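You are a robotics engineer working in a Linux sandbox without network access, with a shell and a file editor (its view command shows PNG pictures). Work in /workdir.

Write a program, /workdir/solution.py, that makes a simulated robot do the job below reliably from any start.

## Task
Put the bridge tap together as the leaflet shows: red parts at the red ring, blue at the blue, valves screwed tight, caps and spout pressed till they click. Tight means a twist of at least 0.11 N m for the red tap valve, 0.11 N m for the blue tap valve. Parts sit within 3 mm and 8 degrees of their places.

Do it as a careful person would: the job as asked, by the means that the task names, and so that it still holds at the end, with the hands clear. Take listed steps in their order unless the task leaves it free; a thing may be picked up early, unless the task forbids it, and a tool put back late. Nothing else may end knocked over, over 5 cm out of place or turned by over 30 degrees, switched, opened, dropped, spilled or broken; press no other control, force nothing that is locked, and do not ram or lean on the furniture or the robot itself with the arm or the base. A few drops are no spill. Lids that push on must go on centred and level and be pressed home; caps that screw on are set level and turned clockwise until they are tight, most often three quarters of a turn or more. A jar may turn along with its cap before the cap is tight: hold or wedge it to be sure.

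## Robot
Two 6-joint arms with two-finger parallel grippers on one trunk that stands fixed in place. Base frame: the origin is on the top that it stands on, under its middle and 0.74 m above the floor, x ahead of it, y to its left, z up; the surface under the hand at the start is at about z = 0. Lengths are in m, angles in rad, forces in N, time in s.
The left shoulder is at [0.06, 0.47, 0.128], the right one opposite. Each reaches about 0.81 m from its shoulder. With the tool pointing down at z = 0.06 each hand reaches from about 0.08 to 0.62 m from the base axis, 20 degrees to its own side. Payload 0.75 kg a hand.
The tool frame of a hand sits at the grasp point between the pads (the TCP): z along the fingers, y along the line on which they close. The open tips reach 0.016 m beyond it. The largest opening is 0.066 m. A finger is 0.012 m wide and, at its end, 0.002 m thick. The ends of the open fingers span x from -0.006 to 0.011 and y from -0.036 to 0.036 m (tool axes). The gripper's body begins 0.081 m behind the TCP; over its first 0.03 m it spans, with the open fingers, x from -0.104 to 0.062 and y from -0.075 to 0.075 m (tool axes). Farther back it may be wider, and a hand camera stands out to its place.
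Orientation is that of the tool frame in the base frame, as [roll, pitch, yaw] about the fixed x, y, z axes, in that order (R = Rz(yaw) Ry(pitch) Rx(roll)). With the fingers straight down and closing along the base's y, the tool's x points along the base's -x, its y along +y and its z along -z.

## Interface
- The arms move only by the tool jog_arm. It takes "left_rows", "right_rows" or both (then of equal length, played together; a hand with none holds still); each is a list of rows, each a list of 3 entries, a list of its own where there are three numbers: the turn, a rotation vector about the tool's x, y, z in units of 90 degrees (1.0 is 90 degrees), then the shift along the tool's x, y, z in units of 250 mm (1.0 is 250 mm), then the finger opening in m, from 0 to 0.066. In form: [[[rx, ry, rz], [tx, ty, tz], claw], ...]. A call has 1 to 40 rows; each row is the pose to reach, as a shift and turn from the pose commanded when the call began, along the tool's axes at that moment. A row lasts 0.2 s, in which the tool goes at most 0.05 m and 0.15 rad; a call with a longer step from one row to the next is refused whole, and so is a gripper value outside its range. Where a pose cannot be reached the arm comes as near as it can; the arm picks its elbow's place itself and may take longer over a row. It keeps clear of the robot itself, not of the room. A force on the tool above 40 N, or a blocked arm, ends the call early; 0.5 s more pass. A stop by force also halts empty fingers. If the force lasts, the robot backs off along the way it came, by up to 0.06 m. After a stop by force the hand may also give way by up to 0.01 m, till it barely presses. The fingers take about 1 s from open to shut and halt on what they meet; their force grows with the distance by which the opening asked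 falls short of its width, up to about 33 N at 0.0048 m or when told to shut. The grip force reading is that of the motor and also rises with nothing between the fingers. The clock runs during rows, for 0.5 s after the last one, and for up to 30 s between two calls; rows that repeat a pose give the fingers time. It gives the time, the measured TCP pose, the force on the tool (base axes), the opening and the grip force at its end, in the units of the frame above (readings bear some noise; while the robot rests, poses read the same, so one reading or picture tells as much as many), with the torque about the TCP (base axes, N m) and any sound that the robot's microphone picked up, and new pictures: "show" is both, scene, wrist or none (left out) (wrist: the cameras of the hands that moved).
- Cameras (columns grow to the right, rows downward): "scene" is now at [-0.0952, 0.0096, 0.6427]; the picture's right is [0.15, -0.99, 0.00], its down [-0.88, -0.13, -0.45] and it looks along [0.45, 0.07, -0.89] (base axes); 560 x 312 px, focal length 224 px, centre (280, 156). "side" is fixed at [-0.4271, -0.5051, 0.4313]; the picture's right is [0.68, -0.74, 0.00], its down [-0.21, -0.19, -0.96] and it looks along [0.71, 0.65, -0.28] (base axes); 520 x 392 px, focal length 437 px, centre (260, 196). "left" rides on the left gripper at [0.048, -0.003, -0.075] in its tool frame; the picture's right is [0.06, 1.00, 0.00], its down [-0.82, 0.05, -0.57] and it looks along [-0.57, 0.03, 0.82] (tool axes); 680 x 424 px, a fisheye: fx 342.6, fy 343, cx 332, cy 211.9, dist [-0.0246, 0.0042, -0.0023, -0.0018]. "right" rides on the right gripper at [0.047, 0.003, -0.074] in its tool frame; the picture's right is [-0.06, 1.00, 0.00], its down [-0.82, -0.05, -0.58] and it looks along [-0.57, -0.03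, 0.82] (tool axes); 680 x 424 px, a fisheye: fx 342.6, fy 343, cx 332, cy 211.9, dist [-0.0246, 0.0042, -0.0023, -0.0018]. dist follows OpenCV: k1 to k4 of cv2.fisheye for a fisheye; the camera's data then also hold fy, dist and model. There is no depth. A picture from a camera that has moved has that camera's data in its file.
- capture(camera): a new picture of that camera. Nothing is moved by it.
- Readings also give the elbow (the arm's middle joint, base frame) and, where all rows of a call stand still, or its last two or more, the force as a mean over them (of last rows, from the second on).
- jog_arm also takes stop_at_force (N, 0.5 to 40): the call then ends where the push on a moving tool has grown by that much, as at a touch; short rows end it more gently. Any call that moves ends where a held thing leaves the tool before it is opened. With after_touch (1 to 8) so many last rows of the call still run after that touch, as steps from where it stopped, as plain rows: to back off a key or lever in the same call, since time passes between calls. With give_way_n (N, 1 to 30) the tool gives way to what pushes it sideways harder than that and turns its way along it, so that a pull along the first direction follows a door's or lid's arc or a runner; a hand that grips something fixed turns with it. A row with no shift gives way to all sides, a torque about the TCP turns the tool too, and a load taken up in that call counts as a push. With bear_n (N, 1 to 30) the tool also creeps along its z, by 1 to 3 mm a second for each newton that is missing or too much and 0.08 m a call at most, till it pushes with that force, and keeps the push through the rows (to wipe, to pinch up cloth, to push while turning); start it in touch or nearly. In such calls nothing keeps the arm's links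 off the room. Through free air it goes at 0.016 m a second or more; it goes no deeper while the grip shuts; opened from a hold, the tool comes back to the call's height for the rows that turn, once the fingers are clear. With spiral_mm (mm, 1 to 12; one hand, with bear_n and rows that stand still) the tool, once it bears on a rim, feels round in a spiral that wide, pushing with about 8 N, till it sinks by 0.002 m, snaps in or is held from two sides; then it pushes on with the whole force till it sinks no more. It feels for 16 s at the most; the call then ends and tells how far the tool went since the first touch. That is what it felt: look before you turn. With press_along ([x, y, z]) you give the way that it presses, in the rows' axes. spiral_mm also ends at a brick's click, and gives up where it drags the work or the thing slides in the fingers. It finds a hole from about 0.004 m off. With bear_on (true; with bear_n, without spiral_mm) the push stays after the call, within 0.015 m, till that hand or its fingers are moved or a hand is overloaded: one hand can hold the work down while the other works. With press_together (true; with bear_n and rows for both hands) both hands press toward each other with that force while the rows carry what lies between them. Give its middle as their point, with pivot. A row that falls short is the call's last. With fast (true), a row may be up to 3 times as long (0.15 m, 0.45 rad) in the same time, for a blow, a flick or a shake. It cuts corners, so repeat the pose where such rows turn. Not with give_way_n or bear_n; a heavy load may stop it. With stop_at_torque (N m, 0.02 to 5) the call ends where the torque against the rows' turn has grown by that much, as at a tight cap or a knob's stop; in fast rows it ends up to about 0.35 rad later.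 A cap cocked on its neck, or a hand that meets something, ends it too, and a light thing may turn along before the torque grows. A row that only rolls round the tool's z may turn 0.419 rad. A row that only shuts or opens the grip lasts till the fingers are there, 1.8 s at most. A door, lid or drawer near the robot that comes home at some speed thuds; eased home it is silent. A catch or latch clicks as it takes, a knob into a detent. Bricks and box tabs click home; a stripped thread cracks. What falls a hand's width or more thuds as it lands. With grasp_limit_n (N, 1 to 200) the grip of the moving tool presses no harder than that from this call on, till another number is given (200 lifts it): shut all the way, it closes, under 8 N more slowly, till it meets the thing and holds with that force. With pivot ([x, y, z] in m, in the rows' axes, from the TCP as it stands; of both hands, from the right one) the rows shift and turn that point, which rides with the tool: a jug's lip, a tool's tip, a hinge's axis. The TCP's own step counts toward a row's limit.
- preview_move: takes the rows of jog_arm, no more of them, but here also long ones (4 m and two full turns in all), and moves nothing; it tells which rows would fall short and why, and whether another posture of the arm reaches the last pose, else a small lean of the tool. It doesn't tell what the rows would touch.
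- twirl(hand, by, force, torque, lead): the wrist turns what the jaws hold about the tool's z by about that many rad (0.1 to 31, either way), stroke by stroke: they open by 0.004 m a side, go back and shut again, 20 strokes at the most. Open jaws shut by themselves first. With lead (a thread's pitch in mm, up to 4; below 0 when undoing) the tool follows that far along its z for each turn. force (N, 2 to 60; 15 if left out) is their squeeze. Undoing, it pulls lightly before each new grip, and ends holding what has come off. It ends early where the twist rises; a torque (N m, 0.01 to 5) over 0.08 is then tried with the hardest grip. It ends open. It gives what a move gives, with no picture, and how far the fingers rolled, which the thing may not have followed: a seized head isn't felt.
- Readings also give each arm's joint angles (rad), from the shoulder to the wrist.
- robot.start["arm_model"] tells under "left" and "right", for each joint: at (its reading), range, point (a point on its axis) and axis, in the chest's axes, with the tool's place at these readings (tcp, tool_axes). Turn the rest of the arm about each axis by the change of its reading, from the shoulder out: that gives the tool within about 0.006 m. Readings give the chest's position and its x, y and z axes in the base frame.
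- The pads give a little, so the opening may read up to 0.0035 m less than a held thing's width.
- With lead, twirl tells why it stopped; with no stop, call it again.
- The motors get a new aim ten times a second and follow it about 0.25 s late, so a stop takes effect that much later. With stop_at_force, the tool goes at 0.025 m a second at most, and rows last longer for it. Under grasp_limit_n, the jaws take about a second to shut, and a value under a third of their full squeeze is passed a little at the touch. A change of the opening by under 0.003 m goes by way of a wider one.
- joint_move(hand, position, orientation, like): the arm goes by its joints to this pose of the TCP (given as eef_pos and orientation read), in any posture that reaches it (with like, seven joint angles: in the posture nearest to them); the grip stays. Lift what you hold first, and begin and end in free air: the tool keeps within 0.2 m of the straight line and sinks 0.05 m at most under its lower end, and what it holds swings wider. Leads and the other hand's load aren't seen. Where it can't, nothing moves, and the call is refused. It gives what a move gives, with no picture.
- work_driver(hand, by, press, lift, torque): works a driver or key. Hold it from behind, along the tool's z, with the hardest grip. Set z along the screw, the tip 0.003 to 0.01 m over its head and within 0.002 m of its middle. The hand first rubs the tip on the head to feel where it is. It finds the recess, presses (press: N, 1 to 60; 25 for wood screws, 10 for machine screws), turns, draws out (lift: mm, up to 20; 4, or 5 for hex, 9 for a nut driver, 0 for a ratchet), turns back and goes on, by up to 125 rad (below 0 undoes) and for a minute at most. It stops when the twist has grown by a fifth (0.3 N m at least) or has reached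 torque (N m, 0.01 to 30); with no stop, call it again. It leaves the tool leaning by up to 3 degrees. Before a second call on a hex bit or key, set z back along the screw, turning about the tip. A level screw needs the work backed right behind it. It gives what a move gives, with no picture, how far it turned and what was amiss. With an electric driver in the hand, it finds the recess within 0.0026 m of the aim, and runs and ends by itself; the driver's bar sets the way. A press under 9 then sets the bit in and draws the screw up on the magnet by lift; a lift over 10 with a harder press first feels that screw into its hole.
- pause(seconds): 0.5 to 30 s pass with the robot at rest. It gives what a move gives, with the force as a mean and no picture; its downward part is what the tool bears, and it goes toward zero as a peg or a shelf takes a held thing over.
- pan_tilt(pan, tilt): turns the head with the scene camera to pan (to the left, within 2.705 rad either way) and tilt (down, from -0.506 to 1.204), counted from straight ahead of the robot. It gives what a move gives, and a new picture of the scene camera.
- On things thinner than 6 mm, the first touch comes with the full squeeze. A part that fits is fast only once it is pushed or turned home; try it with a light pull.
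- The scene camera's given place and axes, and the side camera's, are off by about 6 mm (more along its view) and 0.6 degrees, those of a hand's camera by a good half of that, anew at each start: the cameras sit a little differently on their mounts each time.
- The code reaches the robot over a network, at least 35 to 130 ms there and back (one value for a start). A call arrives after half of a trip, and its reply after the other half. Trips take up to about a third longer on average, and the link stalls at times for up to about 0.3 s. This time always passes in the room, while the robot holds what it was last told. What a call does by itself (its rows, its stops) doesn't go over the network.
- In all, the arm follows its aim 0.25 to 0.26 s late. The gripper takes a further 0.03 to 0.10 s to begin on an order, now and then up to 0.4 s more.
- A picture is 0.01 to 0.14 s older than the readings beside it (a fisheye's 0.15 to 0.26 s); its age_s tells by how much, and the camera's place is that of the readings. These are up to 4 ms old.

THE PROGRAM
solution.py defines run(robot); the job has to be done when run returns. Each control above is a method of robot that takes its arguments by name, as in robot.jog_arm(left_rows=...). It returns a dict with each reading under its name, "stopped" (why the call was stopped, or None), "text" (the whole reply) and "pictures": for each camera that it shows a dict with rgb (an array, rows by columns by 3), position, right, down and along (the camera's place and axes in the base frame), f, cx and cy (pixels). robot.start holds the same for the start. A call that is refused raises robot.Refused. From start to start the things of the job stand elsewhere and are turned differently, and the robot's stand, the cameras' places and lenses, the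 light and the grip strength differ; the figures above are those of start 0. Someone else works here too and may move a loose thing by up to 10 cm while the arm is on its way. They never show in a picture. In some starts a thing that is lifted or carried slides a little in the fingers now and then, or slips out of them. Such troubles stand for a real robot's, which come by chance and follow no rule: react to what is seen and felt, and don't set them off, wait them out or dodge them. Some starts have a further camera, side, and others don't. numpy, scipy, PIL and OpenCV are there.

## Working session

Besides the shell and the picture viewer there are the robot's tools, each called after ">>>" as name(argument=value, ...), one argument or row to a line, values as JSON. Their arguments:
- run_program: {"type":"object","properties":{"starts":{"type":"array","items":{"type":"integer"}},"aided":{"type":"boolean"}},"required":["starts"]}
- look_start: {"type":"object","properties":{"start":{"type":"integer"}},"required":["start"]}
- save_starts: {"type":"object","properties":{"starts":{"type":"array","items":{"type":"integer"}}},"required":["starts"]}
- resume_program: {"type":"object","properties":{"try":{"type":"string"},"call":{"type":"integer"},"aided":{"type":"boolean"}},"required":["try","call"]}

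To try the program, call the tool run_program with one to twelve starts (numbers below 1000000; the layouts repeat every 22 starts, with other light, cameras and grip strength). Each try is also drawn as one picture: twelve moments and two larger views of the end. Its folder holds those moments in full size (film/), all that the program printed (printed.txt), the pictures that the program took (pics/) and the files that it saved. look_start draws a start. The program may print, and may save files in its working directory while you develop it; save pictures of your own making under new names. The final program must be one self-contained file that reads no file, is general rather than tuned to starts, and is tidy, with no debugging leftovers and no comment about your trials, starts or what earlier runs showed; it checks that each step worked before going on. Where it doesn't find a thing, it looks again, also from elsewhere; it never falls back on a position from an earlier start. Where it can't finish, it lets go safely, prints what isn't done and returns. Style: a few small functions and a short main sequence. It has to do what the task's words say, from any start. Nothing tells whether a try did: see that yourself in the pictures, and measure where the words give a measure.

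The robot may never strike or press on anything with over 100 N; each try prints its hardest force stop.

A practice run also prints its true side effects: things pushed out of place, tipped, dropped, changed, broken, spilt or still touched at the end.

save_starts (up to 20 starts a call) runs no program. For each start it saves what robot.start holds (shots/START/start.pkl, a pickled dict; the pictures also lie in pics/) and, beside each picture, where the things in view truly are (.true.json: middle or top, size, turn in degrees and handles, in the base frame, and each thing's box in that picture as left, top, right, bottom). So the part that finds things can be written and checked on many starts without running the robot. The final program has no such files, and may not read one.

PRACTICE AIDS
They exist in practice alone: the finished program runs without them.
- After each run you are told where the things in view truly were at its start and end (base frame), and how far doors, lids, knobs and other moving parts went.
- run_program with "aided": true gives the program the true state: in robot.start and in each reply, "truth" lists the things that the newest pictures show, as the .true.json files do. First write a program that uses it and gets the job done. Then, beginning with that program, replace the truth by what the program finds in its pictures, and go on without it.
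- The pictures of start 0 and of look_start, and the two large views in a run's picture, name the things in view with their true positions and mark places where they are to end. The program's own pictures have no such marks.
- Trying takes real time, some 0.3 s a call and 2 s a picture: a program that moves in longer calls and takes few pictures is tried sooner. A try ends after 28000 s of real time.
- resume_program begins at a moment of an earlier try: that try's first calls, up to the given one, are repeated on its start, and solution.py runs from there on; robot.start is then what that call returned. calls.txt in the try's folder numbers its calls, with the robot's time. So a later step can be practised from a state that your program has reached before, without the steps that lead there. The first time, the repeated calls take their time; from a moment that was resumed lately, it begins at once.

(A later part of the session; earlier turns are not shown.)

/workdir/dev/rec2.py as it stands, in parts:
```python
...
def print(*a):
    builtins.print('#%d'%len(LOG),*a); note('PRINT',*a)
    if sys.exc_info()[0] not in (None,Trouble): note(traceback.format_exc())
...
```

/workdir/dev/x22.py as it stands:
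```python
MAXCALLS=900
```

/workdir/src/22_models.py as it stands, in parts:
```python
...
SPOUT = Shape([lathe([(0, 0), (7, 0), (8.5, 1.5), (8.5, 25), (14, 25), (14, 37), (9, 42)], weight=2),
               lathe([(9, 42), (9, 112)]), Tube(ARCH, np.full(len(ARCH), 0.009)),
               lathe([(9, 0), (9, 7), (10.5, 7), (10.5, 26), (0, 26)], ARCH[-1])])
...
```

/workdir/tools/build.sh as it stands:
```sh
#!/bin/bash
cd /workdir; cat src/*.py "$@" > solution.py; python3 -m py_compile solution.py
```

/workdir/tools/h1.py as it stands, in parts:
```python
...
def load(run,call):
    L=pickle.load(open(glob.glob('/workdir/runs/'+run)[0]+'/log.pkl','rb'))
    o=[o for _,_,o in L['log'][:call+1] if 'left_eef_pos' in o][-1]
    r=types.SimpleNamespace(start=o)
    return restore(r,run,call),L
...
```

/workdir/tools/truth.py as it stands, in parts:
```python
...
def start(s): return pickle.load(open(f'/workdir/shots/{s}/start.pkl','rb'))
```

>>> run_program(
  starts=[154,155,156,157,158,159,160,161,162,163,164],
)

```text
start 154: the program ran to its end; ended at 1143 s after 489 calls; force stops 0; side effects: none; picture: runs/040_start154/film.png
truly, at the start (base frame, m): bridge tap body middle [0.146, 0.053, 0.047], turned -87.0 degrees; valve shroud middle [0.224, 0.405, 0.022], turned -171.0 degrees; cross head middle [0.395, 0.165, 0.01], turned -121.0 degrees; valve shroud middle [0.309, 0.101, 0.013], turned 78.0 degrees; cross head middle [0.239, 0.546, 0.01], turned 67.0 degrees; red tap valve middle [0.463, 0.338, 0.05], turned 130.0 degrees; red index cap middle [0.273, -0.093, 0.008], turned 113.0 degrees; blue tap valve middle [0.324, 0.258, 0.05], turned 72.0 degrees; blue index cap middle [0.346, -0.204, 0.017], turned 106.0 degrees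; swan neck spout middle [0.325, -0.292, 0.102], turned -87.0 degrees; brown spares box left lid wing middle [0.439, -0.609, 0.002], turned to 0.0 degrees (shut 90.0, open 0.0); brown spares box tuck flap middle [0.56, -0.518, 0.002], turned to -0.0 degrees (shut 90.0, open 0.0); brown spares box lid middle [0.56, -0.611, 0.002], turned to -0.0 degrees (shut 90.0, open 0.0); bridge tap parts board middle [0.325, 0.375, 0.021], turned -90.0 degrees; bridge tap parts board middle [0.281, -0.254, 0.05], turned -87.0 degrees; brown spares box left back ear middle [0.425, -0.708, 0.002], turned to 0.0 degrees (shut 90.0, open 0.0)
truly, at the end (base frame, m): bridge tap body middle [0.145, 0.05, 0.047], turned -87.0 degrees; valve shroud middle [0.139, 0.124, 0.099], turned 151.0 degrees; cross head middle [0.149, -0.025, 0.122], turned -87.0 degrees; valve shroud middle [0.148, -0.025, 0.099], turned 73.0 degrees; cross head middle [0.14, 0.124, 0.122], turned 4.0 degrees; red tap valve middle [0.14, 0.125, 0.099], turned 133.0 degrees; red index cap middle [0.14, 0.125, 0.14], turned 117.0 degrees; blue tap valve middle [0.149, -0.025, 0.099], turned 61.0 degrees; blue index cap middle [0.149, -0.025, 0.14], turned -174.0 degrees; swan neck spout middle [0.091, 0.047, 0.157], turned -86.0 degrees; bridge tap parts board middle [0.325, 0.375, 0.021], turned -90.0 degrees; brown spares box left lid wing middle [0.439, -0.609, 0.002], turned to 0.0 degrees (shut 90.0, open 0.0); bridge tap parts board middle [0.281, -0.254, 0.05], turned -87.0 degrees; brown spares box tuck flap middle [0.56, -0.518, 0.002], turned to -0.0 degrees (shut 90.0, open 0.0); brown spares box left back ear middle [0.425, -0.708, 0.002], turned to 0.0 degrees (shut 90.0, open 0.0); brown spares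 box lid middle [0.56, -0.611, 0.002], turned to -0.0 degrees (shut 90.0, open 0.0)
truly, parts that move: brown spares box left lid wing turns from 90 (shut) to 0 (open) degrees: 0 at the start, 0 to 0 on the way, 0 at the end; brown spares box tuck flap turns from 90 (shut) to 0 (open) degrees: -0 at the start, -0 to -0 on the way, -0 at the end; brown spares box lid turns from 90 (shut) to 0 (open) degrees: -0 at the start, -0 to -0 on the way, -0 at the end; brown spares box left back ear turns from 90 (shut) to 0 (open) degrees: 0 at the start, 0 to 0 on the way, 0 at the end
The tap is together.

start 155: the program ran to its end; ended at 1104 s after 491 calls; force stops 0; side effects: none; picture: runs/040_start155/film.png
truly, at the start (base frame, m): bridge tap body middle [0.284, -0.045, 0.047], turned -171.0 degrees; valve shroud middle [0.19, 0.162, 0.022], turned 102.0 degrees; cross head middle [0.143, 0.286, 0.01], turned 166.0 degrees; valve shroud middle [0.314, 0.445, 0.013], turned 138.0 degrees; cross head middle [0.486, 0.315, 0.011], turned 35.0 degrees; red tap valve middle [0.329, 0.217, 0.05], turned -141.0 degrees; red index cap middle [0.291, -0.3, 0.017], turned -66.0 degrees; blue tap valve middle [0.331, 0.158, 0.05], turned -176.0 degrees; blue index cap middle [0.422, -0.313, 0.017], turned -176.0 degrees; swan neck spout middle [0.332, -0.372, 0.102], turned -102.0 degrees; bridge tap parts board middle [0.299, -0.324, 0.05], turned -102.0 degrees; bridge tap parts board middle [0.325, 0.275, 0.021], turned -90.0 degrees; bridge tap leaflet middle [0.623, -0.093, 0.133], turned -88.0 degrees
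truly, at the end (base frame, m): bridge tap body middle [0.283, -0.048, 0.047], turned -169.0 degrees; valve shroud middle [0.21, -0.062, 0.099], turned 99.0 degrees; cross head middle [0.357, -0.034, 0.122], turned 101.0 degrees; valve shroud middle [0.357, -0.035, 0.099], turned -61.0 degrees; cross head middle [0.209, -0.062, 0.122], turned 10.0 degrees; red tap valve middle [0.356, -0.034, 0.099], turned -137.0 degrees; red index cap middle [0.356, -0.034, 0.14], turned 94.0 degrees; blue tap valve middle [0.209, -0.062, 0.099], turned 177.0 degrees; blue index cap middle [0.209, -0.062, 0.14], turned -140.0 degrees; swan neck spout middle [0.271, 0.004, 0.157], turned -168.0 degrees; bridge tap parts board middle [0.299, -0.324, 0.05], turned -102.0 degrees; bridge tap parts board middle [0.323, 0.275, 0.021], turned -90.0 degrees; brown spares box left lid wing middle [0.439, -0.709, 0.002], turned to 0.0 degrees (shut 90.0, open 0.0); brown spares box tuck flap middle [0.56, -0.618, 0.002], turned to -0.0 degrees (shut 90.0, open 0.0)
truly, parts that move: brown spares box left lid wing turns from 90 (shut) to 0 (open) degrees: 0 at the start, 0 to 0 on the way, 0 at the end; brown spares box tuck flap turns from 90 (shut) to 0 (open) degrees: -0 at the start, -0 to -0 on the way, -0 at the end; brown spares box lid turns from 90 (shut) to 0 (open) degrees: -0 at the start, -0 to -0 on the way, -0 at the end
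The tap is together.

start 156: the program ran to its end; ended at 1098 s after 477 calls; force stops 0; side effects: none; picture: runs/040_start156/film.png
truly, at the start (base frame, m): bridge tap body middle [0.278, -0.064, 0.047], turned -24.0 degrees; valve shroud middle [0.387, 0.389, 0.022], turned -14.0 degrees; cross head middle [0.195, 0.296, 0.019], turned 119.0 degrees; valve shroud middle [0.22, 0.383, 0.022], turned 16.0 degrees; cross head middle [0.558, 0.324, 0.01], turned -26.0 degrees; red tap valve middle [0.473, 0.216, 0.05], turned 40.0 degrees; red index cap middle [0.256, -0.309, 0.017], turned -169.0 degrees; blue tap valve middle [0.425, 0.128, 0.041], turned 41.0 degrees; blue index cap middle [0.331, -0.239, 0.017], turned 148.0 degrees; swan neck spout middle [0.367, -0.375, 0.102], turned -90.0 degrees; bridge tap parts board middle [0.325, 0.275, 0.021], turned -90.0 degrees; bridge tap parts board middle [0.325, -0.335, 0.05], turned -90.0 degrees; bridge tap leaflet middle [0.606, -0.061, 0.133], turned -84.0 degrees
truly, at the end (base frame, m): bridge tap body middle [0.276, -0.067, 0.047], turned -25.0 degrees; valve shroud middle [0.208, -0.037, 0.099], turned -16.0 degrees; cross head middle [0.345, -0.098, 0.122], turned -25.0 degrees; valve shroud middle [0.345, -0.1, 0.099], turned 97.0 degrees; cross head middle [0.208, -0.037, 0.122], turned -114.0 degrees; red tap valve middle [0.208, -0.036, 0.099], turned -15.0 degrees; red index cap middle [0.208, -0.036, 0.14], turned -165.0 degrees; blue tap valve middle [0.345, -0.099, 0.099], turned 3.0 degrees; blue index cap middle [0.345, -0.099, 0.14], turned 138.0 degrees; swan neck spout middle [0.255, -0.116, 0.157], turned -24.0 degrees; bridge tap parts board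 middle [0.325, -0.335, 0.05], turned -90.0 degrees; bridge tap parts board middle [0.325, 0.275, 0.021], turned -90.0 degrees; brown spares box left lid wing middle [0.439, -0.709, 0.002], turned to 0.0 degrees (shut 90.0, open 0.0); brown spares box tuck flap middle [0.56, -0.618, 0.002], turned to -0.0 degrees (shut 90.0, open 0.0)
truly, parts that move: brown spares box left lid wing turns from 90 (shut) to 0 (open) degrees: 0 at the start, 0 to 0 on the way, 0 at the end; brown spares box tuck flap turns from 90 (shut) to 0 (open) degrees: -0 at the start, -0 to -0 on the way, -0 at the end; brown spares box lid turns from 90 (shut) to 0 (open) degrees: -0 at the start, -0 to -0 on the way, -0 at the end
The tap is together.

start 157: the program ran to its end; ended at 1051 s after 461 calls; force stops 0; side effects: none; picture: runs/040_start157/film.png
truly, at the start (base frame, m): bridge tap body middle [0.274, 0.048, 0.047], turned -2.0 degrees; valve shroud middle [0.411, 0.17, 0.013], turned 93.0 degrees; cross head middle [0.332, 0.358, 0.019], turned -30.0 degrees; valve shroud middle [0.299, 0.179, 0.013], turned 154.0 degrees; cross head middle [0.137, 0.203, 0.01], turned 50.0 degrees; red tap valve middle [0.501, 0.413, 0.041], turned 144.0 degrees; red index cap middle [0.168, -0.145, 0.017], turned -165.0 degrees; blue tap valve middle [0.372, 0.276, 0.053], turned -99.0 degrees; blue index cap middle [0.467, -0.109, 0.008], turned 167.0 degrees; swan neck spout middle [0.292, -0.262, 0.102], turned -84.0 degrees; bridge tap parts board middle [0.246, -0.227, 0.05], turned -84.0 degrees; bridge tap parts board middle [0.325, 0.375, 0.021], turned -90.0 degrees; bridge tap leaflet middle [0.623, 0.064, 0.133], turned -93.0 degrees
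truly, at the end (base frame, m): bridge tap body middle [0.273, 0.05, 0.047], turned -3.0 degrees; valve shroud middle [0.199, 0.052, 0.099], turned 91.0 degrees; cross head middle [0.198, 0.053, 0.122], turned -4.0 degrees; valve shroud middle [0.349, 0.046, 0.099], turned 152.0 degrees; cross head middle [0.349, 0.046, 0.122], turned 86.0 degrees; red tap valve middle [0.199, 0.053, 0.099], turned 147.0 degrees; red index cap middle [0.199, 0.053, 0.14], turned 163.0 degrees; blue tap valve middle [0.348, 0.046, 0.099], turned 178.0 degrees; blue index cap middle [0.348, 0.046, 0.14], turned 164.0 degrees; swan neck spout middle [0.271, -0.004, 0.157], turned -3.0 degrees; bridge tap parts board middle [0.325, 0.375, 0.021], turned -90.0 degrees; brown spares box left lid wing middle [0.439, -0.609, 0.002], turned to 0.0 degrees (shut 90.0, open 0.0); bridge tap parts board middle [0.246, -0.227, 0.05], turned -84.0 degrees; brown spares box tuck flap middle [0.56, -0.518, 0.002], turned to -0.0 degrees (shut 90.0, open 0.0); brown spares box left back ear middle [0.425, -0.708, 0.002], turned to 0.0 degrees (shut 90.0, open 0.0); brown spares box lid middle [0.56, -0.611, 0.002], turned to -0.0 degrees (shut 90.0, open 0.0)
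truly, parts that move: brown spares box left lid wing turns from 90 (shut) to 0 (open) degrees: 0 at the start, 0 to 0 on the way, 0 at the end; brown spares box tuck flap turns from 90 (shut) to 0 (open) degrees: -0 at the start, -0 to -0 on the way, -0 at the end; brown spares box left back ear turns from 90 (shut) to 0 (open) degrees: 0 at the start, 0 to 0 on the way, 0 at the end; brown spares box lid turns from 90 (shut) to 0 (open) degrees: -0 at the start, -0 to -0 on the way, -0 at the end; brown spares box back wall turns from 90 (shut) to 0 (open) degrees: -0 at the start, -0 to -0 on the way, -0 at the end; brown spares box right lid wing turns from 90 (shut) to 0 (open) degrees: 0 at the start, 0 to 0 on the way, 0 at the end
The tap is together.

start 158: the program ran to its end; ended at 1065 s after 464 calls; force stops 0; side effects: none; picture: runs/040_start158/film.png
truly, at the start (base frame, m): bridge tap body middle [0.275, -0.027, 0.047], turned -140.0 degrees; valve shroud middle [0.347, 0.3, 0.022], turned 61.0 degrees; cross head middle [0.514, 0.408, 0.01], turned 90.0 degrees; valve shroud middle [0.34, 0.187, 0.022], turned -15.0 degrees; cross head middle [0.163, 0.266, 0.014], turned -65.0 degrees; red tap valve middle [0.45, 0.255, 0.05], turned 88.0 degrees; red index cap middle [0.262, -0.218, 0.017], turned -66.0 degrees; blue tap valve middle [0.504, 0.214, 0.041], turned 36.0 degrees; blue index cap middle [0.36, -0.306, 0.017], turned 68.0 degrees; swan neck spout middle [0.338, -0.372, 0.102], turned -86.0 degrees; bridge tap parts board middle [0.325, 0.275, 0.021], turned -90.0 degrees; bridge tap parts board middle [0.294, -0.334, 0.05], turned -86.0 degrees; bridge tap leaflet middle [0.614, -0.061, 0.133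], turned -81.0 degrees
truly, at the end (base frame, m): bridge tap body middle [0.27, -0.016, 0.047], turned -135.0 degrees; valve shroud middle [0.322, 0.036, 0.099], turned 32.0 degrees; cross head middle [0.217, -0.07, 0.122], turned 47.0 degrees; valve shroud middle [0.217, -0.071, 0.099], turned -45.0 degrees; cross head middle [0.322, 0.037, 0.122], turned 46.0 degrees; red tap valve middle [0.323, 0.037, 0.099], turned 75.0 degrees; red index cap middle [0.323, 0.037, 0.14], turned -125.0 degrees; blue tap valve middle [0.217, -0.07, 0.099], turned -9.0 degrees; blue index cap middle [0.217, -0.07, 0.14], turned 9.0 degrees; swan neck spout middle [0.235, 0.024, 0.157], turned -139.0 degrees; bridge tap parts board middle [0.294, -0.334, 0.05], turned -86.0 degrees; bridge tap parts board middle [0.325, 0.275, 0.021], turned -90.0 degrees; brown spares box left lid wing middle [0.439, -0.709, 0.002], turned to 0.0 degrees (shut 90.0, open 0.0); brown spares box tuck flap middle [0.56, -0.618, 0.002], turned to -0.0 degrees (shut 90.0, open 0.0)
truly, parts that move: brown spares box left lid wing turns from 90 (shut) to 0 (open) degrees: 0 at the start, 0 to 0 on the way, 0 at the end; brown spares box tuck flap turns from 90 (shut) to 0 (open) degrees: -0 at the start, -0 to -0 on the way, -0 at the end; brown spares box lid turns from 90 (shut) to 0 (open) degrees: -0 at the start, -0 to -0 on the way, -0 at the end
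The tap is together.

start 159: the program ran to its end; ended at 1098 s after 474 calls; force stops 0; side effects: none; picture: runs/040_start159/film.png
truly, at the start (base frame, m): bridge tap body middle [0.256, -0.034, 0.047], turned -94.0 degrees; valve shroud middle [0.332, 0.195, 0.022], turned 139.0 degrees; cross head middle [0.318, 0.396, 0.019], turned -94.0 degrees; valve shroud middle [0.236, 0.358, 0.022], turned 162.0 degrees; cross head middle [0.236, 0.16, 0.019], turned 71.0 degrees; red tap valve middle [0.497, 0.277, 0.041], turned 138.0 degrees; red index cap middle [0.208, -0.213, 0.017], turned -41.0 degrees; blue tap valve middle [0.442, 0.105, 0.041], turned 167.0 degrees; blue index cap middle [0.437, -0.159, 0.008], turned 86.0 degrees; swan neck spout middle [0.329, -0.394, 0.102], turned -98.0 degrees; bridge tap parts board middle [0.325, 0.275, 0.021], turned -90.0 degrees; bridge tap leaflet middle [0.596, -0.037, 0.133], turned -87.0 degrees; bridge tap parts board middle [0.293, -0.348, 0.05], turned -98.0 degrees
truly, at the end (base frame, m): bridge tap body middle [0.256, -0.035, 0.047], turned -94.0 degrees; valve shroud middle [0.262, 0.039, 0.099], turned 120.0 degrees; cross head middle [0.251, -0.109, 0.122], turned 87.0 degrees; valve shroud middle [0.252, -0.11, 0.099], turned 6.0 degrees; cross head middle [0.261, 0.039, 0.122], turned 86.0 degrees; red tap valve middle [0.261, 0.04, 0.099], turned 131.0 degrees; red index cap middle [0.261, 0.04, 0.14], turned -45.0 degrees; blue tap valve middle [0.251, -0.11, 0.099], turned 87.0 degrees; blue index cap middle [0.251, -0.11, 0.14], turned 66.0 degrees; swan neck spout middle [0.203, -0.031, 0.157], turned -94.0 degrees; bridge tap parts board middle [0.293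, -0.348, 0.05], turned -98.0 degrees; bridge tap parts board middle [0.325, 0.275, 0.021], turned -90.0 degrees; brown spares box left lid wing middle [0.439, -0.709, 0.002], turned to 0.0 degrees (shut 90.0, open 0.0); brown spares box tuck flap middle [0.56, -0.618, 0.002], turned to -0.0 degrees (shut 90.0, open 0.0)
truly, parts that move: brown spares box left lid wing turns from 90 (shut) to 0 (open) degrees: 0 at the start, 0 to 0 on the way, 0 at the end; brown spares box tuck flap turns from 90 (shut) to 0 (open) degrees: -0 at the start, -0 to -0 on the way, -0 at the end; brown spares box lid turns from 90 (shut) to 0 (open) degrees: -0 at the start, -0 to -0 on the way, -0 at the end
The tap is together.

start 160: the program ran to its end; ended at 1163 s after 500 calls; force stops 0; side effects: none; picture: runs/040_start160/film.png
truly, at the start (base frame, m): bridge tap body middle [0.285, -0.012, 0.047], turned -93.0 degrees; valve shroud middle [0.443, 0.097, 0.013], turned 113.0 degrees; cross head middle [0.195, 0.269, 0.019], turned -68.0 degrees; valve shroud middle [0.104, 0.119, 0.013], turned 103.0 degrees; cross head middle [0.366, 0.447, 0.014], turned -129.0 degrees; red tap valve middle [0.379, 0.354, 0.054], turned -88.0 degrees; red index cap middle [0.267, -0.35, 0.017], turned 161.0 degrees; blue tap valve middle [0.434, 0.322, 0.05], turned -33.0 degrees; blue index cap middle [0.43, -0.307, 0.017], turned 5.0 degrees; swan neck spout middle [0.324, -0.399, 0.102], turned -97.0 degrees; bridge tap parts board middle [0.301, 0.306, 0.021], turned -88.0 degrees; bridge tap leaflet middle [0.599, -0.103, 0.133], turned -92.0 degrees; bridge tap parts board middle [0.287, -0.355, 0.05], turned -97.0 degrees
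truly, at the end (base frame, m): bridge tap body middle [0.284, -0.012, 0.047], turned -92.0 degrees; valve shroud middle [0.286, 0.062, 0.099], turned 68.0 degrees; cross head middle [0.28, -0.086, 0.122], turned 178.0 degrees; valve shroud middle [0.281, -0.086, 0.099], turned 70.0 degrees; cross head middle [0.287, 0.063, 0.122], turned -180.0 degrees; red tap valve middle [0.287, 0.063, 0.099], turned -92.0 degrees; red index cap middle [0.287, 0.063, 0.14], turned -35.0 degrees; blue tap valve middle [0.28, -0.087, 0.099], turned 37.0 degrees; blue index cap middle [0.28, -0.087, 0.14], turned 2.0 degrees; swan neck spout middle [0.23, -0.01, 0.157], turned -93.0 degrees; bridge tap parts board middle [0.287, -0.355, 0.05], turned -97.0 degrees; bridge tap parts board middle [0.301, 0.306, 0.021], turned -88.0 degrees; brown spares box left lid wing middle [0.439, -0.709, 0.002], turned to 0.0 degrees (shut 90.0, open 0.0); brown spares box tuck flap middle [0.56, -0.618, 0.002], turned to -0.0 degrees (shut 90.0, open 0.0)
truly, parts that move: brown spares box left lid wing turns from 90 (shut) to 0 (open) degrees: 0 at the start, 0 to 0 on the way, 0 at the end; brown spares box tuck flap turns from 90 (shut) to 0 (open) degrees: -0 at the start, -0 to -0 on the way, -0 at the end; brown spares box lid turns from 90 (shut) to 0 (open) degrees: -0 at the start, -0 to -0 on the way, -0 at the end; brown spares box left back ear turns from 90 (shut) to 0 (open) degrees: 0 at the start, 0 to 0 on the way, 0 at the end
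The tap is together.

start 161: the program ran to its end; ended at 1159 s after 479 calls; force stops 0; side effects: none; picture: runs/040_start161/film.png
truly, at the start (base frame, m): bridge tap body middle [0.213, 0.03, 0.047], turned 117.0 degrees; valve shroud middle [0.221, 0.482, 0.013], turned -63.0 degrees; cross head middle [0.293, 0.392, 0.019], turned -153.0 degrees; valve shroud middle [0.086, 0.282, 0.013], turned -162.0 degrees; cross head middle [0.505, 0.342, 0.01], turned 80.0 degrees; red tap valve middle [0.377, 0.429, 0.05], turned 36.0 degrees; red index cap middle [0.196, -0.354, 0.017], turned 122.0 degrees; blue tap valve middle [0.369, 0.259, 0.053], turned -14.0 degrees; blue index cap middle [0.352, -0.296, 0.017], turned 10.0 degrees; swan neck spout middle [0.339, -0.341, 0.102], turned -79.0 degrees; bridge tap parts board middle [0.29, -0.31, 0.05], turned -79.0 degrees; bridge tap parts board middle [0.325, 0.325, 0.021], turned -90.0 degrees; bridge tap leaflet middle [0.618, -0.026, 0.133], turned -95.0 degrees
truly, at the end (base frame, m): bridge tap body middle [0.213, 0.03, 0.047], turned 117.0 degrees; valve shroud middle [0.247, -0.038, 0.099], turned 35.0 degrees; cross head middle [0.178, 0.096, 0.122], turned -153.0 degrees; valve shroud middle [0.179, 0.096, 0.099], turned -164.0 degrees; cross head middle [0.247, -0.037, 0.122], turned 27.0 degrees; red tap valve middle [0.247, -0.037, 0.099], turned 12.0 degrees; red index cap middle [0.247, -0.037, 0.14], turned -105.0 degrees; blue tap valve middle [0.178, 0.097, 0.099], turned -3.0 degrees; blue index cap middle [0.178, 0.097, 0.14], turned 95.0 degrees; swan neck spout middle [0.26, 0.055, 0.157], turned 118.0 degrees; bridge tap parts board middle [0.325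, 0.325, 0.021], turned -90.0 degrees; bridge tap parts board middle [0.29, -0.31, 0.05], turned -79.0 degrees; brown spares box left lid wing middle [0.439, -0.659, 0.002], turned to 0.0 degrees (shut 90.0, open 0.0); brown spares box tuck flap middle [0.56, -0.568, 0.002], turned to -0.0 degrees (shut 90.0, open 0.0); brown spares box left back ear middle [0.425, -0.758, 0.002], turned to 0.0 degrees (shut 90.0, open 0.0); brown spares box lid middle [0.56, -0.661, 0.002], turned to -0.0 degrees (shut 90.0, open 0.0)
truly, parts that move: brown spares box left lid wing turns from 90 (shut) to 0 (open) degrees: 0 at the start, 0 to 0 on the way, 0 at the end; brown spares box tuck flap turns from 90 (shut) to 0 (open) degrees: -0 at the start, -0 to -0 on the way, -0 at the end; brown spares box left back ear turns from 90 (shut) to 0 (open) degrees: 0 at the start, 0 to 0 on the way, 0 at the end; brown spares box lid turns from 90 (shut) to 0 (open) degrees: -0 at the start, -0 to -0 on the way, -0 at the end
Trouble: the fingers did not close well on the cap.
The tap is together.

start 162: the program ran to its end; ended at 1048 s after 457 calls; force stops 0; side effects: none; picture: runs/040_start162/film.png
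truly, at the start (base frame, m): bridge tap body middle [0.244, -0.03, 0.047], turned -152.0 degrees; valve shroud middle [0.244, 0.279, 0.022], turned -93.0 degrees; cross head middle [0.252, 0.354, 0.019], turned 21.0 degrees; valve shroud middle [0.351, 0.289, 0.022], turned -113.0 degrees; cross head middle [0.206, 0.187, 0.019], turned 168.0 degrees; red tap valve middle [0.45, 0.292, 0.05], turned -90.0 degrees; red index cap middle [0.24, -0.254, 0.017], turned 17.0 degrees; blue tap valve middle [0.499, 0.229, 0.041], turned 29.0 degrees; blue index cap middle [0.358, -0.236, 0.017], turned 150.0 degrees; swan neck spout middle [0.367, -0.375, 0.102], turned -90.0 degrees; bridge tap parts board middle [0.325, 0.275, 0.021], turned -90.0 degrees; bridge tap parts board middle [0.325, -0.335, 0.05], turned -90.0 degrees; bridge tap leaflet middle [0.613, -0.041, 0.133], turned -83.0 degrees
truly, at the end (base frame, m): bridge tap body middle [0.245, -0.031, 0.047], turned -152.0 degrees; valve shroud middle [0.179, -0.067, 0.099], turned -112.0 degrees; cross head middle [0.311, 0.005, 0.122], turned 27.0 degrees; valve shroud middle [0.312, 0.004, 0.099], turned -155.0 degrees; cross head middle [0.179, -0.066, 0.122], turned 119.0 degrees; red tap valve middle [0.312, 0.005, 0.099], turned 179.0 degrees; red index cap middle [0.312, 0.005, 0.14], turned 45.0 degrees; blue tap valve middle [0.179, -0.066, 0.099], turned -19.0 degrees; blue index cap middle [0.179, -0.066, 0.14], turned 164.0 degrees; swan neck spout middle [0.221, 0.017, 0.157], turned -153.0 degrees; bridge tap parts board middle [0.325, -0.335, 0.05], turned -90.0 degrees; bridge tap parts board middle [0.325, 0.275, 0.021], turned -90.0 degrees; brown spares box left lid wing middle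 [0.439, -0.709, 0.002], turned to 0.0 degrees (shut 90.0, open 0.0); brown spares box tuck flap middle [0.56, -0.618, 0.002], turned to -0.0 degrees (shut 90.0, open 0.0); brown spares box lid middle [0.56, -0.711, 0.002], turned to -0.0 degrees (shut 90.0, open 0.0)
truly, parts that move: brown spares box left lid wing turns from 90 (shut) to 0 (open) degrees: 0 at the start, 0 to 0 on the way, 0 at the end; brown spares box tuck flap turns from 90 (shut) to 0 (open) degrees: -0 at the start, -0 to -0 on the way, -0 at the end; brown spares box lid turns from 90 (shut) to 0 (open) degrees: -0 at the start, -0 to -0 on the way, -0 at the end
The tap is together.

start 163: the program ran to its end; ended at 1095 s after 480 calls; force stops 0; side effects: none; picture: runs/040_start163/film.png
truly, at the start (base frame, m): bridge tap body middle [0.224, -0.026, 0.047], turned -149.0 degrees; valve shroud middle [0.483, 0.245, 0.02], turned -129.0 degrees; cross head middle [0.277, 0.396, 0.019], turned 54.0 degrees; valve shroud middle [0.066, 0.278, 0.013], turned -131.0 degrees; cross head middle [0.198, 0.184, 0.019], turned 138.0 degrees; red tap valve middle [0.444, 0.321, 0.05], turned 1.0 degrees; red index cap middle [0.268, -0.203, 0.008], turned 33.0 degrees; blue tap valve middle [0.369, 0.242, 0.053], turned 20.0 degrees; blue index cap middle [0.447, -0.314, 0.017], turned 106.0 degrees; swan neck spout middle [0.385, -0.42, 0.102], turned -88.0 degrees; bridge tap parts board middle [0.342, -0.382, 0.05], turned -88.0 degrees; bridge tap parts board middle [0.325, 0.275, 0.021], turned -90.0 degrees; bridge tap leaflet middle [0.615, -0.019, 0.133], turned -92.0 degrees
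truly, at the end (base frame, m): bridge tap body middle [0.223, -0.024, 0.047], turned -149.0 degrees; valve shroud middle [0.287, 0.015, 0.099], turned -149.0 degrees; cross head middle [0.287, 0.014, 0.122], turned 31.0 degrees; valve shroud middle [0.159, -0.064, 0.099], turned 7.0 degrees; cross head middle [0.16, -0.063, 0.122], turned 121.0 degrees; red tap valve middle [0.287, 0.015, 0.099], turned -71.0 degrees; red index cap middle [0.287, 0.015, 0.14], turned 49.0 degrees; blue tap valve middle [0.159, -0.063, 0.099], turned -44.0 degrees; blue index cap middle [0.159, -0.063, 0.14], turned 137.0 degrees; swan neck spout middle [0.196, 0.022, 0.157], turned -149.0 degrees; bridge tap parts board middle [0.342, -0.382, 0.05], turned -88.0 degrees; bridge tap parts board middle [0.325, 0.275, 0.021], turned -90.0 degrees; brown spares box left lid wing middle [0.439, -0.709, 0.002], turned to 0.0 degrees (shut 90.0, open 0.0); brown spares box tuck flap middle [0.56, -0.618, 0.002], turned to -0.0 degrees (shut 90.0, open 0.0); brown spares box lid middle [0.56, -0.711, 0.002], turned to -0.0 degrees (shut 90.0, open 0.0)
truly, parts that move: brown spares box left lid wing turns from 90 (shut) to 0 (open) degrees: 0 at the start, 0 to 0 on the way, 0 at the end; brown spares box tuck flap turns from 90 (shut) to 0 (open) degrees: -0 at the start, -0 to -0 on the way, -0 at the end; brown spares box lid turns from 90 (shut) to 0 (open) degrees: -0 at the start, -0 to -0 on the way, -0 at the end
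The tap is together.

start 164: the program ran to its end; ended at 1111 s after 498 calls; force stops 0; side effects: none; picture: runs/040_start164/film.png
truly, at the start (base frame, m): bridge tap body middle [0.276, -0.027, 0.047], turned -26.0 degrees; valve shroud middle [0.064, 0.259, 0.013], turned 87.0 degrees; cross head middle [0.399, 0.159, 0.019], turned -34.0 degrees; valve shroud middle [0.267, 0.356, 0.022], turned 174.0 degrees; cross head middle [0.223, 0.164, 0.019], turned 96.0 degrees; red tap valve middle [0.367, 0.309, 0.052], turned 48.0 degrees; red index cap middle [0.303, -0.187, 0.008], turned 23.0 degrees; blue tap valve middle [0.462, 0.282, 0.05], turned -161.0 degrees; blue index cap middle [0.433, -0.337, 0.017], turned -137.0 degrees; swan neck spout middle [0.351, -0.412, 0.102], turned -93.0 degrees; bridge tap parts board middle [0.311, -0.37, 0.05], turned -93.0 degrees; bridge tap parts board middle [0.325, 0.275, 0.021], turned -90.0 degrees; bridge tap leaflet middle [0.603, -0.028, 0.133], turned -89.0 degrees; spares box leaflet middle [0.75, -0.461, 0.133], turned 0.0 degrees; brown spares box tuck flap middle [0.56, -0.618, 0.002], turned to -0.0 degrees (shut 90.0, open 0.0)
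truly, at the end (base frame, m): bridge tap body middle [0.276, -0.027, 0.047], turned -27.0 degrees; valve shroud middle [0.343, -0.062, 0.099], turned -116.0 degrees; cross head middle [0.208, 0.006, 0.122], turned 153.0 degrees; valve shroud middle [0.208, 0.006, 0.099], turned 103.0 degrees; cross head middle [0.343, -0.061, 0.122], turned 63.0 degrees; red tap valve middle [0.209, 0.007, 0.099], turned 5.0 degrees; red index cap middle [0.209, 0.007, 0.14], turned 12.0 degrees; blue tap valve middle [0.343, -0.061, 0.099], turned 129.0 degrees; blue index cap middle [0.343, -0.061, 0.14], turned -88.0 degrees; swan neck spout middle [0.252, -0.075, 0.157], turned -26.0 degrees; bridge tap parts board middle [0.311, -0.37, 0.05], turned -93.0 degrees; bridge tap parts board middle [0.325, 0.275, 0.021], turned -90.0 degrees; brown spares box left lid wing middle [0.439, -0.709, 0.002], turned to 0.0 degrees (shut 90.0, open 0.0); brown spares box tuck flap middle [0.56, -0.618, 0.002], turned to -0.0 degrees (shut 90.0, open 0.0)
truly, parts that move: brown spares box tuck flap turns from 90 (shut) to 0 (open) degrees: -0 at the start, -0 to -0 on the way, -0 at the end; brown spares box left lid wing turns from 90 (shut) to 0 (open) degrees: 0 at the start, 0 to 0 on the way, 0 at the end; brown spares box lid turns from 90 (shut) to 0 (open) degrees: -0 at the start, -0 to -0 on the way, -0 at the end; brown spares box left back ear turns from 90 (shut) to 0 (open) degrees: 0 at the start, 0 to 0 on the way, 0 at the end
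The tap is together.
```

```bash
cd /workdir; cat src/*.py | cmp - solution.py && echo "solution.py = final build"; cp solution.py old/final_040.py; tail -62 runs/040_start158/calls.txt | cut -c1-150 | head -64
```

```text
solution.py = final build
403 891.7 s jog_arm
404 894.2 s jog_arm
405 894.3 s capture
406 898.0 s jog_arm
407 898.1 s capture
408 918.6 s jog_arm
409 920.1 s jog_arm
410 920.1 s capture
411 922.0 s jog_arm
412 923.8 s jog_arm
413 925.0 s jog_arm
414 927.8 s jog_arm
415 944.3 s jog_arm
416 949.0 s jog_arm
417 953.5 s jog_arm
418 953.5 s capture
419 958.9 s jog_arm
420 959.0 s capture
421 963.3 s jog_arm
422 965.1 s jog_arm
423 970.6 s jog_arm
424 970.7 s capture
425 976.5 s jog_arm
426 976.6 s capture
427 980.1 s jog_arm
428 981.5 s jog_arm
429 983.1 s jog_arm
430 984.5 s jog_arm
431 986.1 s jog_arm
432 987.7 s jog_arm
433 989.1 s jog_arm
434 990.7 s jog_arm
435 992.2 s jog_arm
436 993.6 s jog_arm
437 999.8 s jog_arm
438 999.9 s capture
439 1003.1 s jog_arm
440 1003.2 s capture
441 1010.0 s jog_arm
442 1011.7 s jog_arm
443 1013.2 s jog_arm
444 1014.8 s jog_arm
445 1016.5 s jog_arm
446 1018.0 s jog_arm
447 1019.7 s jog_arm
448 1020.8 s jog_arm
449 1023.0 s jog_arm
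450 1027.1 s jog_arm
451 1027.2 s capture
452 1030.5 s jog_arm
453 1030.6 s capture
454 1035.2 s jog_arm
455 1035.3 s capture
456 1042.4 s jog_arm
457 1042.5 s capture
458 1047.3 s jog_arm
459 1047.4 s capture
460 1054.4 s jog_arm
461 1054.5 s capture
462 1057.9 s jog_arm
463 1058.0 s capture
464 1064.7 s jog_arm
```

View /workdir/runs/040_start158/film.png

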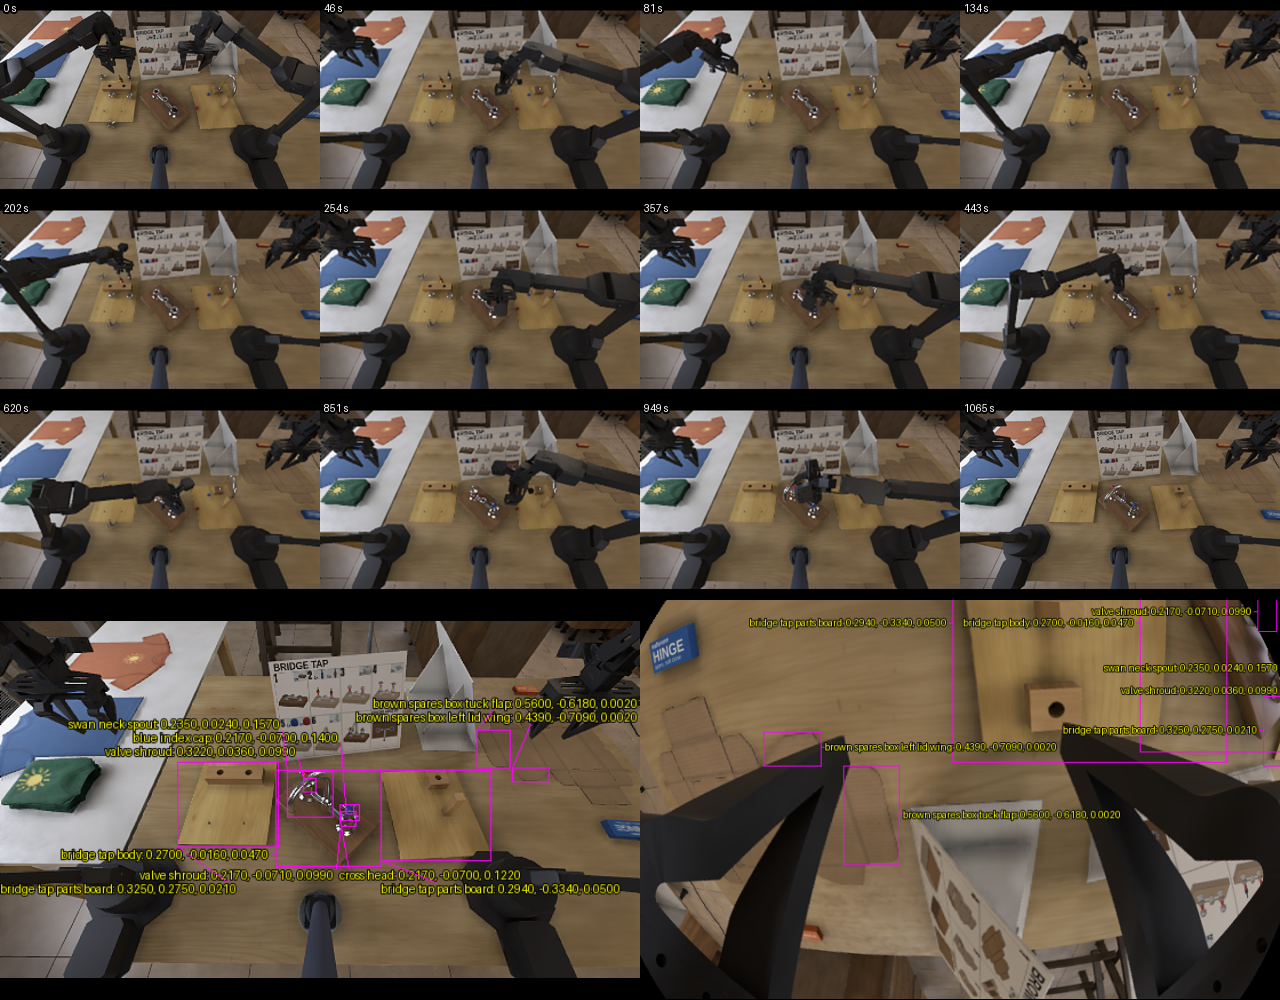

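```bash
cd /workdir; tools/build.sh dev/rec2.py dev/x22.py; cd tools; export OMP_NUM_THREADS=1; cat > sp.py <<'E'
import sys,glob,pickle,numpy as np
for r in sorted(r for p in sys.argv[1:] for r in glob.glob('/workdir/runs/'+p+'*')):
    try: L=pickle.load(open(r+'/log.pkl','rb'))
    except Exception: continue
    def T(n,c):
        for _,_,o in L['log'][c::-1]:
            for t in o.get('truth') or []:
                if n in t['name']: return t
    out=[]; F=[f for f in L['fits'] if f['label']=='measure SPOUT']
    for f in F:
        c=L['views'][f['ids'][-1]][0]['call']; p=f['pose']; s,b=T('spout',c),T('tap body',c)
        if s: out.append('@%d %.1f(%d) q%.2f'%(c,np.degrees(np.arctan2(p[1,0],p[0,0])),(s['yaw']-b['yaw']+180)%360-180,f['q']))
    print(r[14:],*out)
E
python3 sp.py 032 036 037
```

```text
032_start102 @466 -4.1(-4) q0.47 @466 -4.0(-4) q0.47 @484 0.3(0) q0.44 @484 0.3(0) q0.44
032_start103 @487 -5.8(-6) q0.38 @487 -5.6(-6) q0.38 @503 -0.6(-1) q0.41 @503 -0.6(-1) q0.42
032_start105 @685 -14.3(-22) q0.28 @685 -21.4(-22) q0.34 @703 -0.7(0) q0.33 @703 -0.6(0) q0.34
032_start106 @434 -1.3(-1) q0.43 @434 -1.4(-1) q0.43 @451 -1.5(-1) q0.44 @451 -1.5(-1) q0.44
032_start107 @495 0.3(0) q0.39 @495 0.6(0) q0.42 @512 -0.4(0) q0.41 @512 -0.3(0) q0.41
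032_start108 @439 1.0(1) q0.38 @439 1.0(1) q0.40 @455 0.5(1) q0.47 @455 0.5(1) q0.47
032_start109 @445 -0.2(2) q0.36 @445 -0.1(2) q0.37 @460 3.1(3) q0.39 @460 3.1(3) q0.39
032_start88 @492 0.3(0) q0.43 @492 0.3(0) q0.43 @509 1.0(1) q0.41 @509 1.1(1) q0.42
032_start89 @471 -1.6(-2) q0.38 @471 -1.6(-2) q0.37 @489 -1.4(-2) q0.37 @489 0.5(-2) q0.36
032_start91 @550 -1.4(-1) q0.41 @550 -1.4(-1) q0.43 @570 3.3(3) q0.40 @570 3.4(3) q0.40
032_start97 @456 104.9(103) q0.42 @456 105.0(103) q0.43 @477 -0.3(8) q0.31 @477 0.6(8) q0.33
032_start98 @595 -0.7(1) q0.34 @595 -1.1(1) q0.35 @610 0.6(1) q0.36 @610 0.6(1) q0.36
036_start132 @521 60.1(59) q0.40 @521 60.0(59) q0.42 @540 -1.1(-1) q0.45 @540 -1.1(-1) q0.45
036_start133 @513 -0.6(-1) q0.38 @513 -0.6(-1) q0.41
036_start134 @692 -0.0(0) q0.37 @692 0.1(0) q0.39
036_start135 @451 0.4(0) q0.37 @451 0.5(0) q0.41
036_start136 @488 -1.9(-3) q0.42 @488 -2.0(-3) q0.42
036_start137 @606 0.9(0) q0.45 @606 0.8(0) q0.45
036_start138 @548 2.3(1) q0.45 @548 2.2(1) q0.45
036_start139 @468 2.0(2) q0.42 @468 1.9(2) q0.39
036_start140 @431 -0.0(-1) q0.40 @431 -0.1(-1) q0.42
036_start141 @504 74.8(74) q0.50 @504 74.8(74) q0.51 @525 0.6(-1) q0.40 @525 0.5(-1) q0.40
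036_start142 @496 0.5(0) q0.33 @496 0.5(0) q0.34
037_start143 @539 1.4(1) q0.43 @539 1.1(1) q0.43
037_start144 @450 2.3(2) q0.40 @450 2.3(2) q0.42
037_start145 @457 0.6(1) q0.42 @457 0.7(1) q0.42
037_start146 @443 -1.7(-1) q0.43 @443 -1.6(-1) q0.44
037_start147 @498 1.3(0) q0.49 @498 1.3(0) q0.50
037_start148 @507 -0.2(1) q0.37 @507 -0.2(1) q0.37
037_start149 @449 0.3(0) q0.36 @449 0.3(0) q0.35
037_start150 @458 0.3(0) q0.42 @458 0.4(0) q0.42
037_start151 @871 -0.1(0) q0.43 @871 -0.2(0) q0.40
037_start152 @505 0.2(1) q0.39 @505 0.3(1) q0.38
037_start153 @468 0.3(1) q0.48 @468 0.3(1) q0.49
```

>>> run_program(
  starts=[158],
  aided=true,
)

```text
start 158: the program ran to its end; ended at 1189 s after 508 calls; force stops 0; side effects: none; picture: runs/041_start158/film.png
truly, at the start (base frame, m): bridge tap body middle [0.275, -0.027, 0.047], turned -140.0 degrees; valve shroud middle [0.347, 0.3, 0.022], turned 61.0 degrees; cross head middle [0.514, 0.408, 0.01], turned 90.0 degrees; valve shroud middle [0.34, 0.187, 0.022], turned -15.0 degrees; cross head middle [0.163, 0.266, 0.014], turned -65.0 degrees; red tap valve middle [0.45, 0.255, 0.05], turned 88.0 degrees; red index cap middle [0.262, -0.218, 0.017], turned -66.0 degrees; blue tap valve middle [0.504, 0.214, 0.041], turned 36.0 degrees; blue index cap middle [0.36, -0.306, 0.017], turned 68.0 degrees; swan neck spout middle [0.338, -0.372, 0.102], turned -86.0 degrees; bridge tap parts board middle [0.325, 0.275, 0.021], turned -90.0 degrees; bridge tap parts board middle [0.294, -0.334, 0.05], turned -86.0 degrees; bridge tap leaflet middle [0.614, -0.061, 0.133], turned -81.0 degrees
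truly, at the end (base frame, m): bridge tap body middle [0.274, -0.027, 0.047], turned -139.0 degrees; valve shroud middle [0.331, 0.021, 0.099], turned 27.0 degrees; cross head middle [0.217, -0.076, 0.122], turned 40.0 degrees; valve shroud middle [0.218, -0.076, 0.099], turned -50.0 degrees; cross head middle [0.331, 0.021, 0.122], turned 40.0 degrees; red tap valve middle [0.331, 0.022, 0.099], turned 26.0 degrees; red index cap middle [0.331, 0.022, 0.14], turned -115.0 degrees; blue tap valve middle [0.217, -0.076, 0.099], turned -16.0 degrees; blue index cap middle [0.217, -0.076, 0.14], turned 48.0 degrees; swan neck spout middle [0.238, 0.012, 0.157], turned -138.0 degrees; bridge tap parts board middle [0.294, -0.334, 0.05], turned -86.0 degrees; bridge tap parts board middle [0.325, 0.275, 0.021], turned -90.0 degrees; brown spares box left lid wing middle [0.439, -0.709, 0.002], turned to 0.0 degrees (shut 90.0, open 0.0); brown spares box tuck flap middle [0.56, -0.618, 0.002], turned to -0.0 degrees (shut 90.0, open 0.0)
truly, parts that move: brown spares box left lid wing turns from 90 (shut) to 0 (open) degrees: 0 at the start, 0 to 0 on the way, 0 at the end; brown spares box tuck flap turns from 90 (shut) to 0 (open) degrees: -0 at the start, -0 to -0 on the way, -0 at the end; brown spares box lid turns from 90 (shut) to 0 (open) degrees: -0 at the start, -0 to -0 on the way, -0 at the end
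#388 Trouble: the cap is no longer where it was.
#509 The tap is together.
```

```bash
cd /workdir; ls runs/040_start158 runs/040_start158/pics | tail -42 | tr '\n' ' '; cat > solution.py <<'E'
def run(robot):
    print(robot.start["text"][:900])
E
```

```text
430_right.json 430_right.png 432_right.json 432_right.png 434_right.json 434_right.png 439_right.json 439_right.png 441_right.json 441_right.png 452_right.json 452_right.png 455_right.json 455_right.png 458_right.json 458_right.png 467_left.json 467_left.png 469_left.json 469_left.png 473_left.json 473_left.png 475_left.json 475_left.png 488_left.json 488_left.png 490_left.json 490_left.png 501_right.json 501_right.png 503_right.json 503_right.png 505_right.json 505_right.png 507_right.json 507_right.png 509_right.json 509_right.png 512_right.json 512_right.png 514_right.json 514_right.png 
```

>>> resume_program(
  try="040_start158",
  call=436,
)

```text
start 158: the program ran to its end; ended at 994 s after 0 calls; force stops 0; side effects: mt spout is still touched; picture: runs/042_start158/film.png
truly, at the start (base frame, m): bridge tap body middle [0.275, -0.027, 0.047], turned -140.0 degrees; valve shroud middle [0.347, 0.3, 0.022], turned 61.0 degrees; cross head middle [0.514, 0.408, 0.01], turned 90.0 degrees; valve shroud middle [0.34, 0.187, 0.022], turned -15.0 degrees; cross head middle [0.163, 0.266, 0.014], turned -65.0 degrees; red tap valve middle [0.45, 0.255, 0.05], turned 88.0 degrees; red index cap middle [0.262, -0.218, 0.017], turned -66.0 degrees; blue tap valve middle [0.504, 0.214, 0.041], turned 36.0 degrees; blue index cap middle [0.36, -0.306, 0.017], turned 68.0 degrees; swan neck spout middle [0.338, -0.372, 0.102], turned -86.0 degrees; bridge tap parts board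 middle [0.325, 0.275, 0.021], turned -90.0 degrees; bridge tap parts board middle [0.294, -0.334, 0.05], turned -86.0 degrees; bridge tap leaflet middle [0.614, -0.061, 0.133], turned -81.0 degrees
truly, at the end (base frame, m): bridge tap body middle [0.27, -0.016, 0.047], turned -135.0 degrees; valve shroud middle [0.322, 0.036, 0.099], turned 32.0 degrees; cross head middle [0.217, -0.07, 0.122], turned 47.0 degrees; valve shroud middle [0.217, -0.071, 0.099], turned -45.0 degrees; cross head middle [0.322, 0.037, 0.122], turned 46.0 degrees; red tap valve middle [0.323, 0.037, 0.099], turned 75.0 degrees; red index cap middle [0.323, 0.037, 0.14], turned -125.0 degrees; blue tap valve middle [0.217, -0.07, 0.099], turned -9.0 degrees; blue index cap middle [0.217, -0.07, 0.14], turned 9.0 degrees; swan neck spout middle [0.236, 0.023, 0.169], turned -139.0 degrees; bridge tap parts board middle [0.325, 0.275, 0.021], turned -90.0 degrees; bridge tap leaflet middle [0.614, -0.061, 0.133], turned -81.0 degrees; bridge tap parts board middle [0.294, -0.334, 0.05], turned -86.0 degrees
truly, parts that move: brown spares box left lid wing turns from 90 (shut) to 0 (open) degrees: 0 at the start, 0 to 0 on the way, 0 at the end; brown spares box tuck flap turns from 90 (shut) to 0 (open) degrees: -0 at the start, -0 to -0 on the way, -0 at the end; brown spares box lid turns from 90 (shut) to 0 (open) degrees: -0 at the start, -0 to -0 on the way, -0 at the end
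time_s: 993.6
left_eef_pos: [0.1344, 0.086, 0.1869]
left_orientation: [-3.044, 0.975, 2.625]
left_force: [0.2, 3.0, 0.8]
left_ft_torque: [-0.03, 0.09, -0.04]
left_grip_width: 0.0661
left_gripper_force: 0.1
left_joint angles: [1.773, -0.119, 0.0, 2.154, -1.141, 0.976, 1.834]
left_elbow: [0.055, 0.447, 0.4331]
right_eef_pos: [0.2362, 0.0258, 0.2456]
right_orientation: [-2.056, 0.16, -0.766]
right_force: [-1.0, -0.1, 2.5]
right_ft_torque: [-0.13, 0.05, -0.21]
right_grip_width: 0.0148
right_gripper_force: 24.5
right_joint angles: [1.393, 0.058, 0.0, 1.806, -1.107, 0.501, -0.089]
right_elbow: [0.074, -0.3939, 0.424]
right joints allow a turn about the tool's z of: [3.142, -2.967]
chest position: [0.0, -0.0002, 0.1281]
chest axes: [[1.0, 0.0, 0.0], [0.0, 1.0, 0.0], [0.0, 0.0, 1.0]]
head pan, tilt: [-0.002, 1.0]
```

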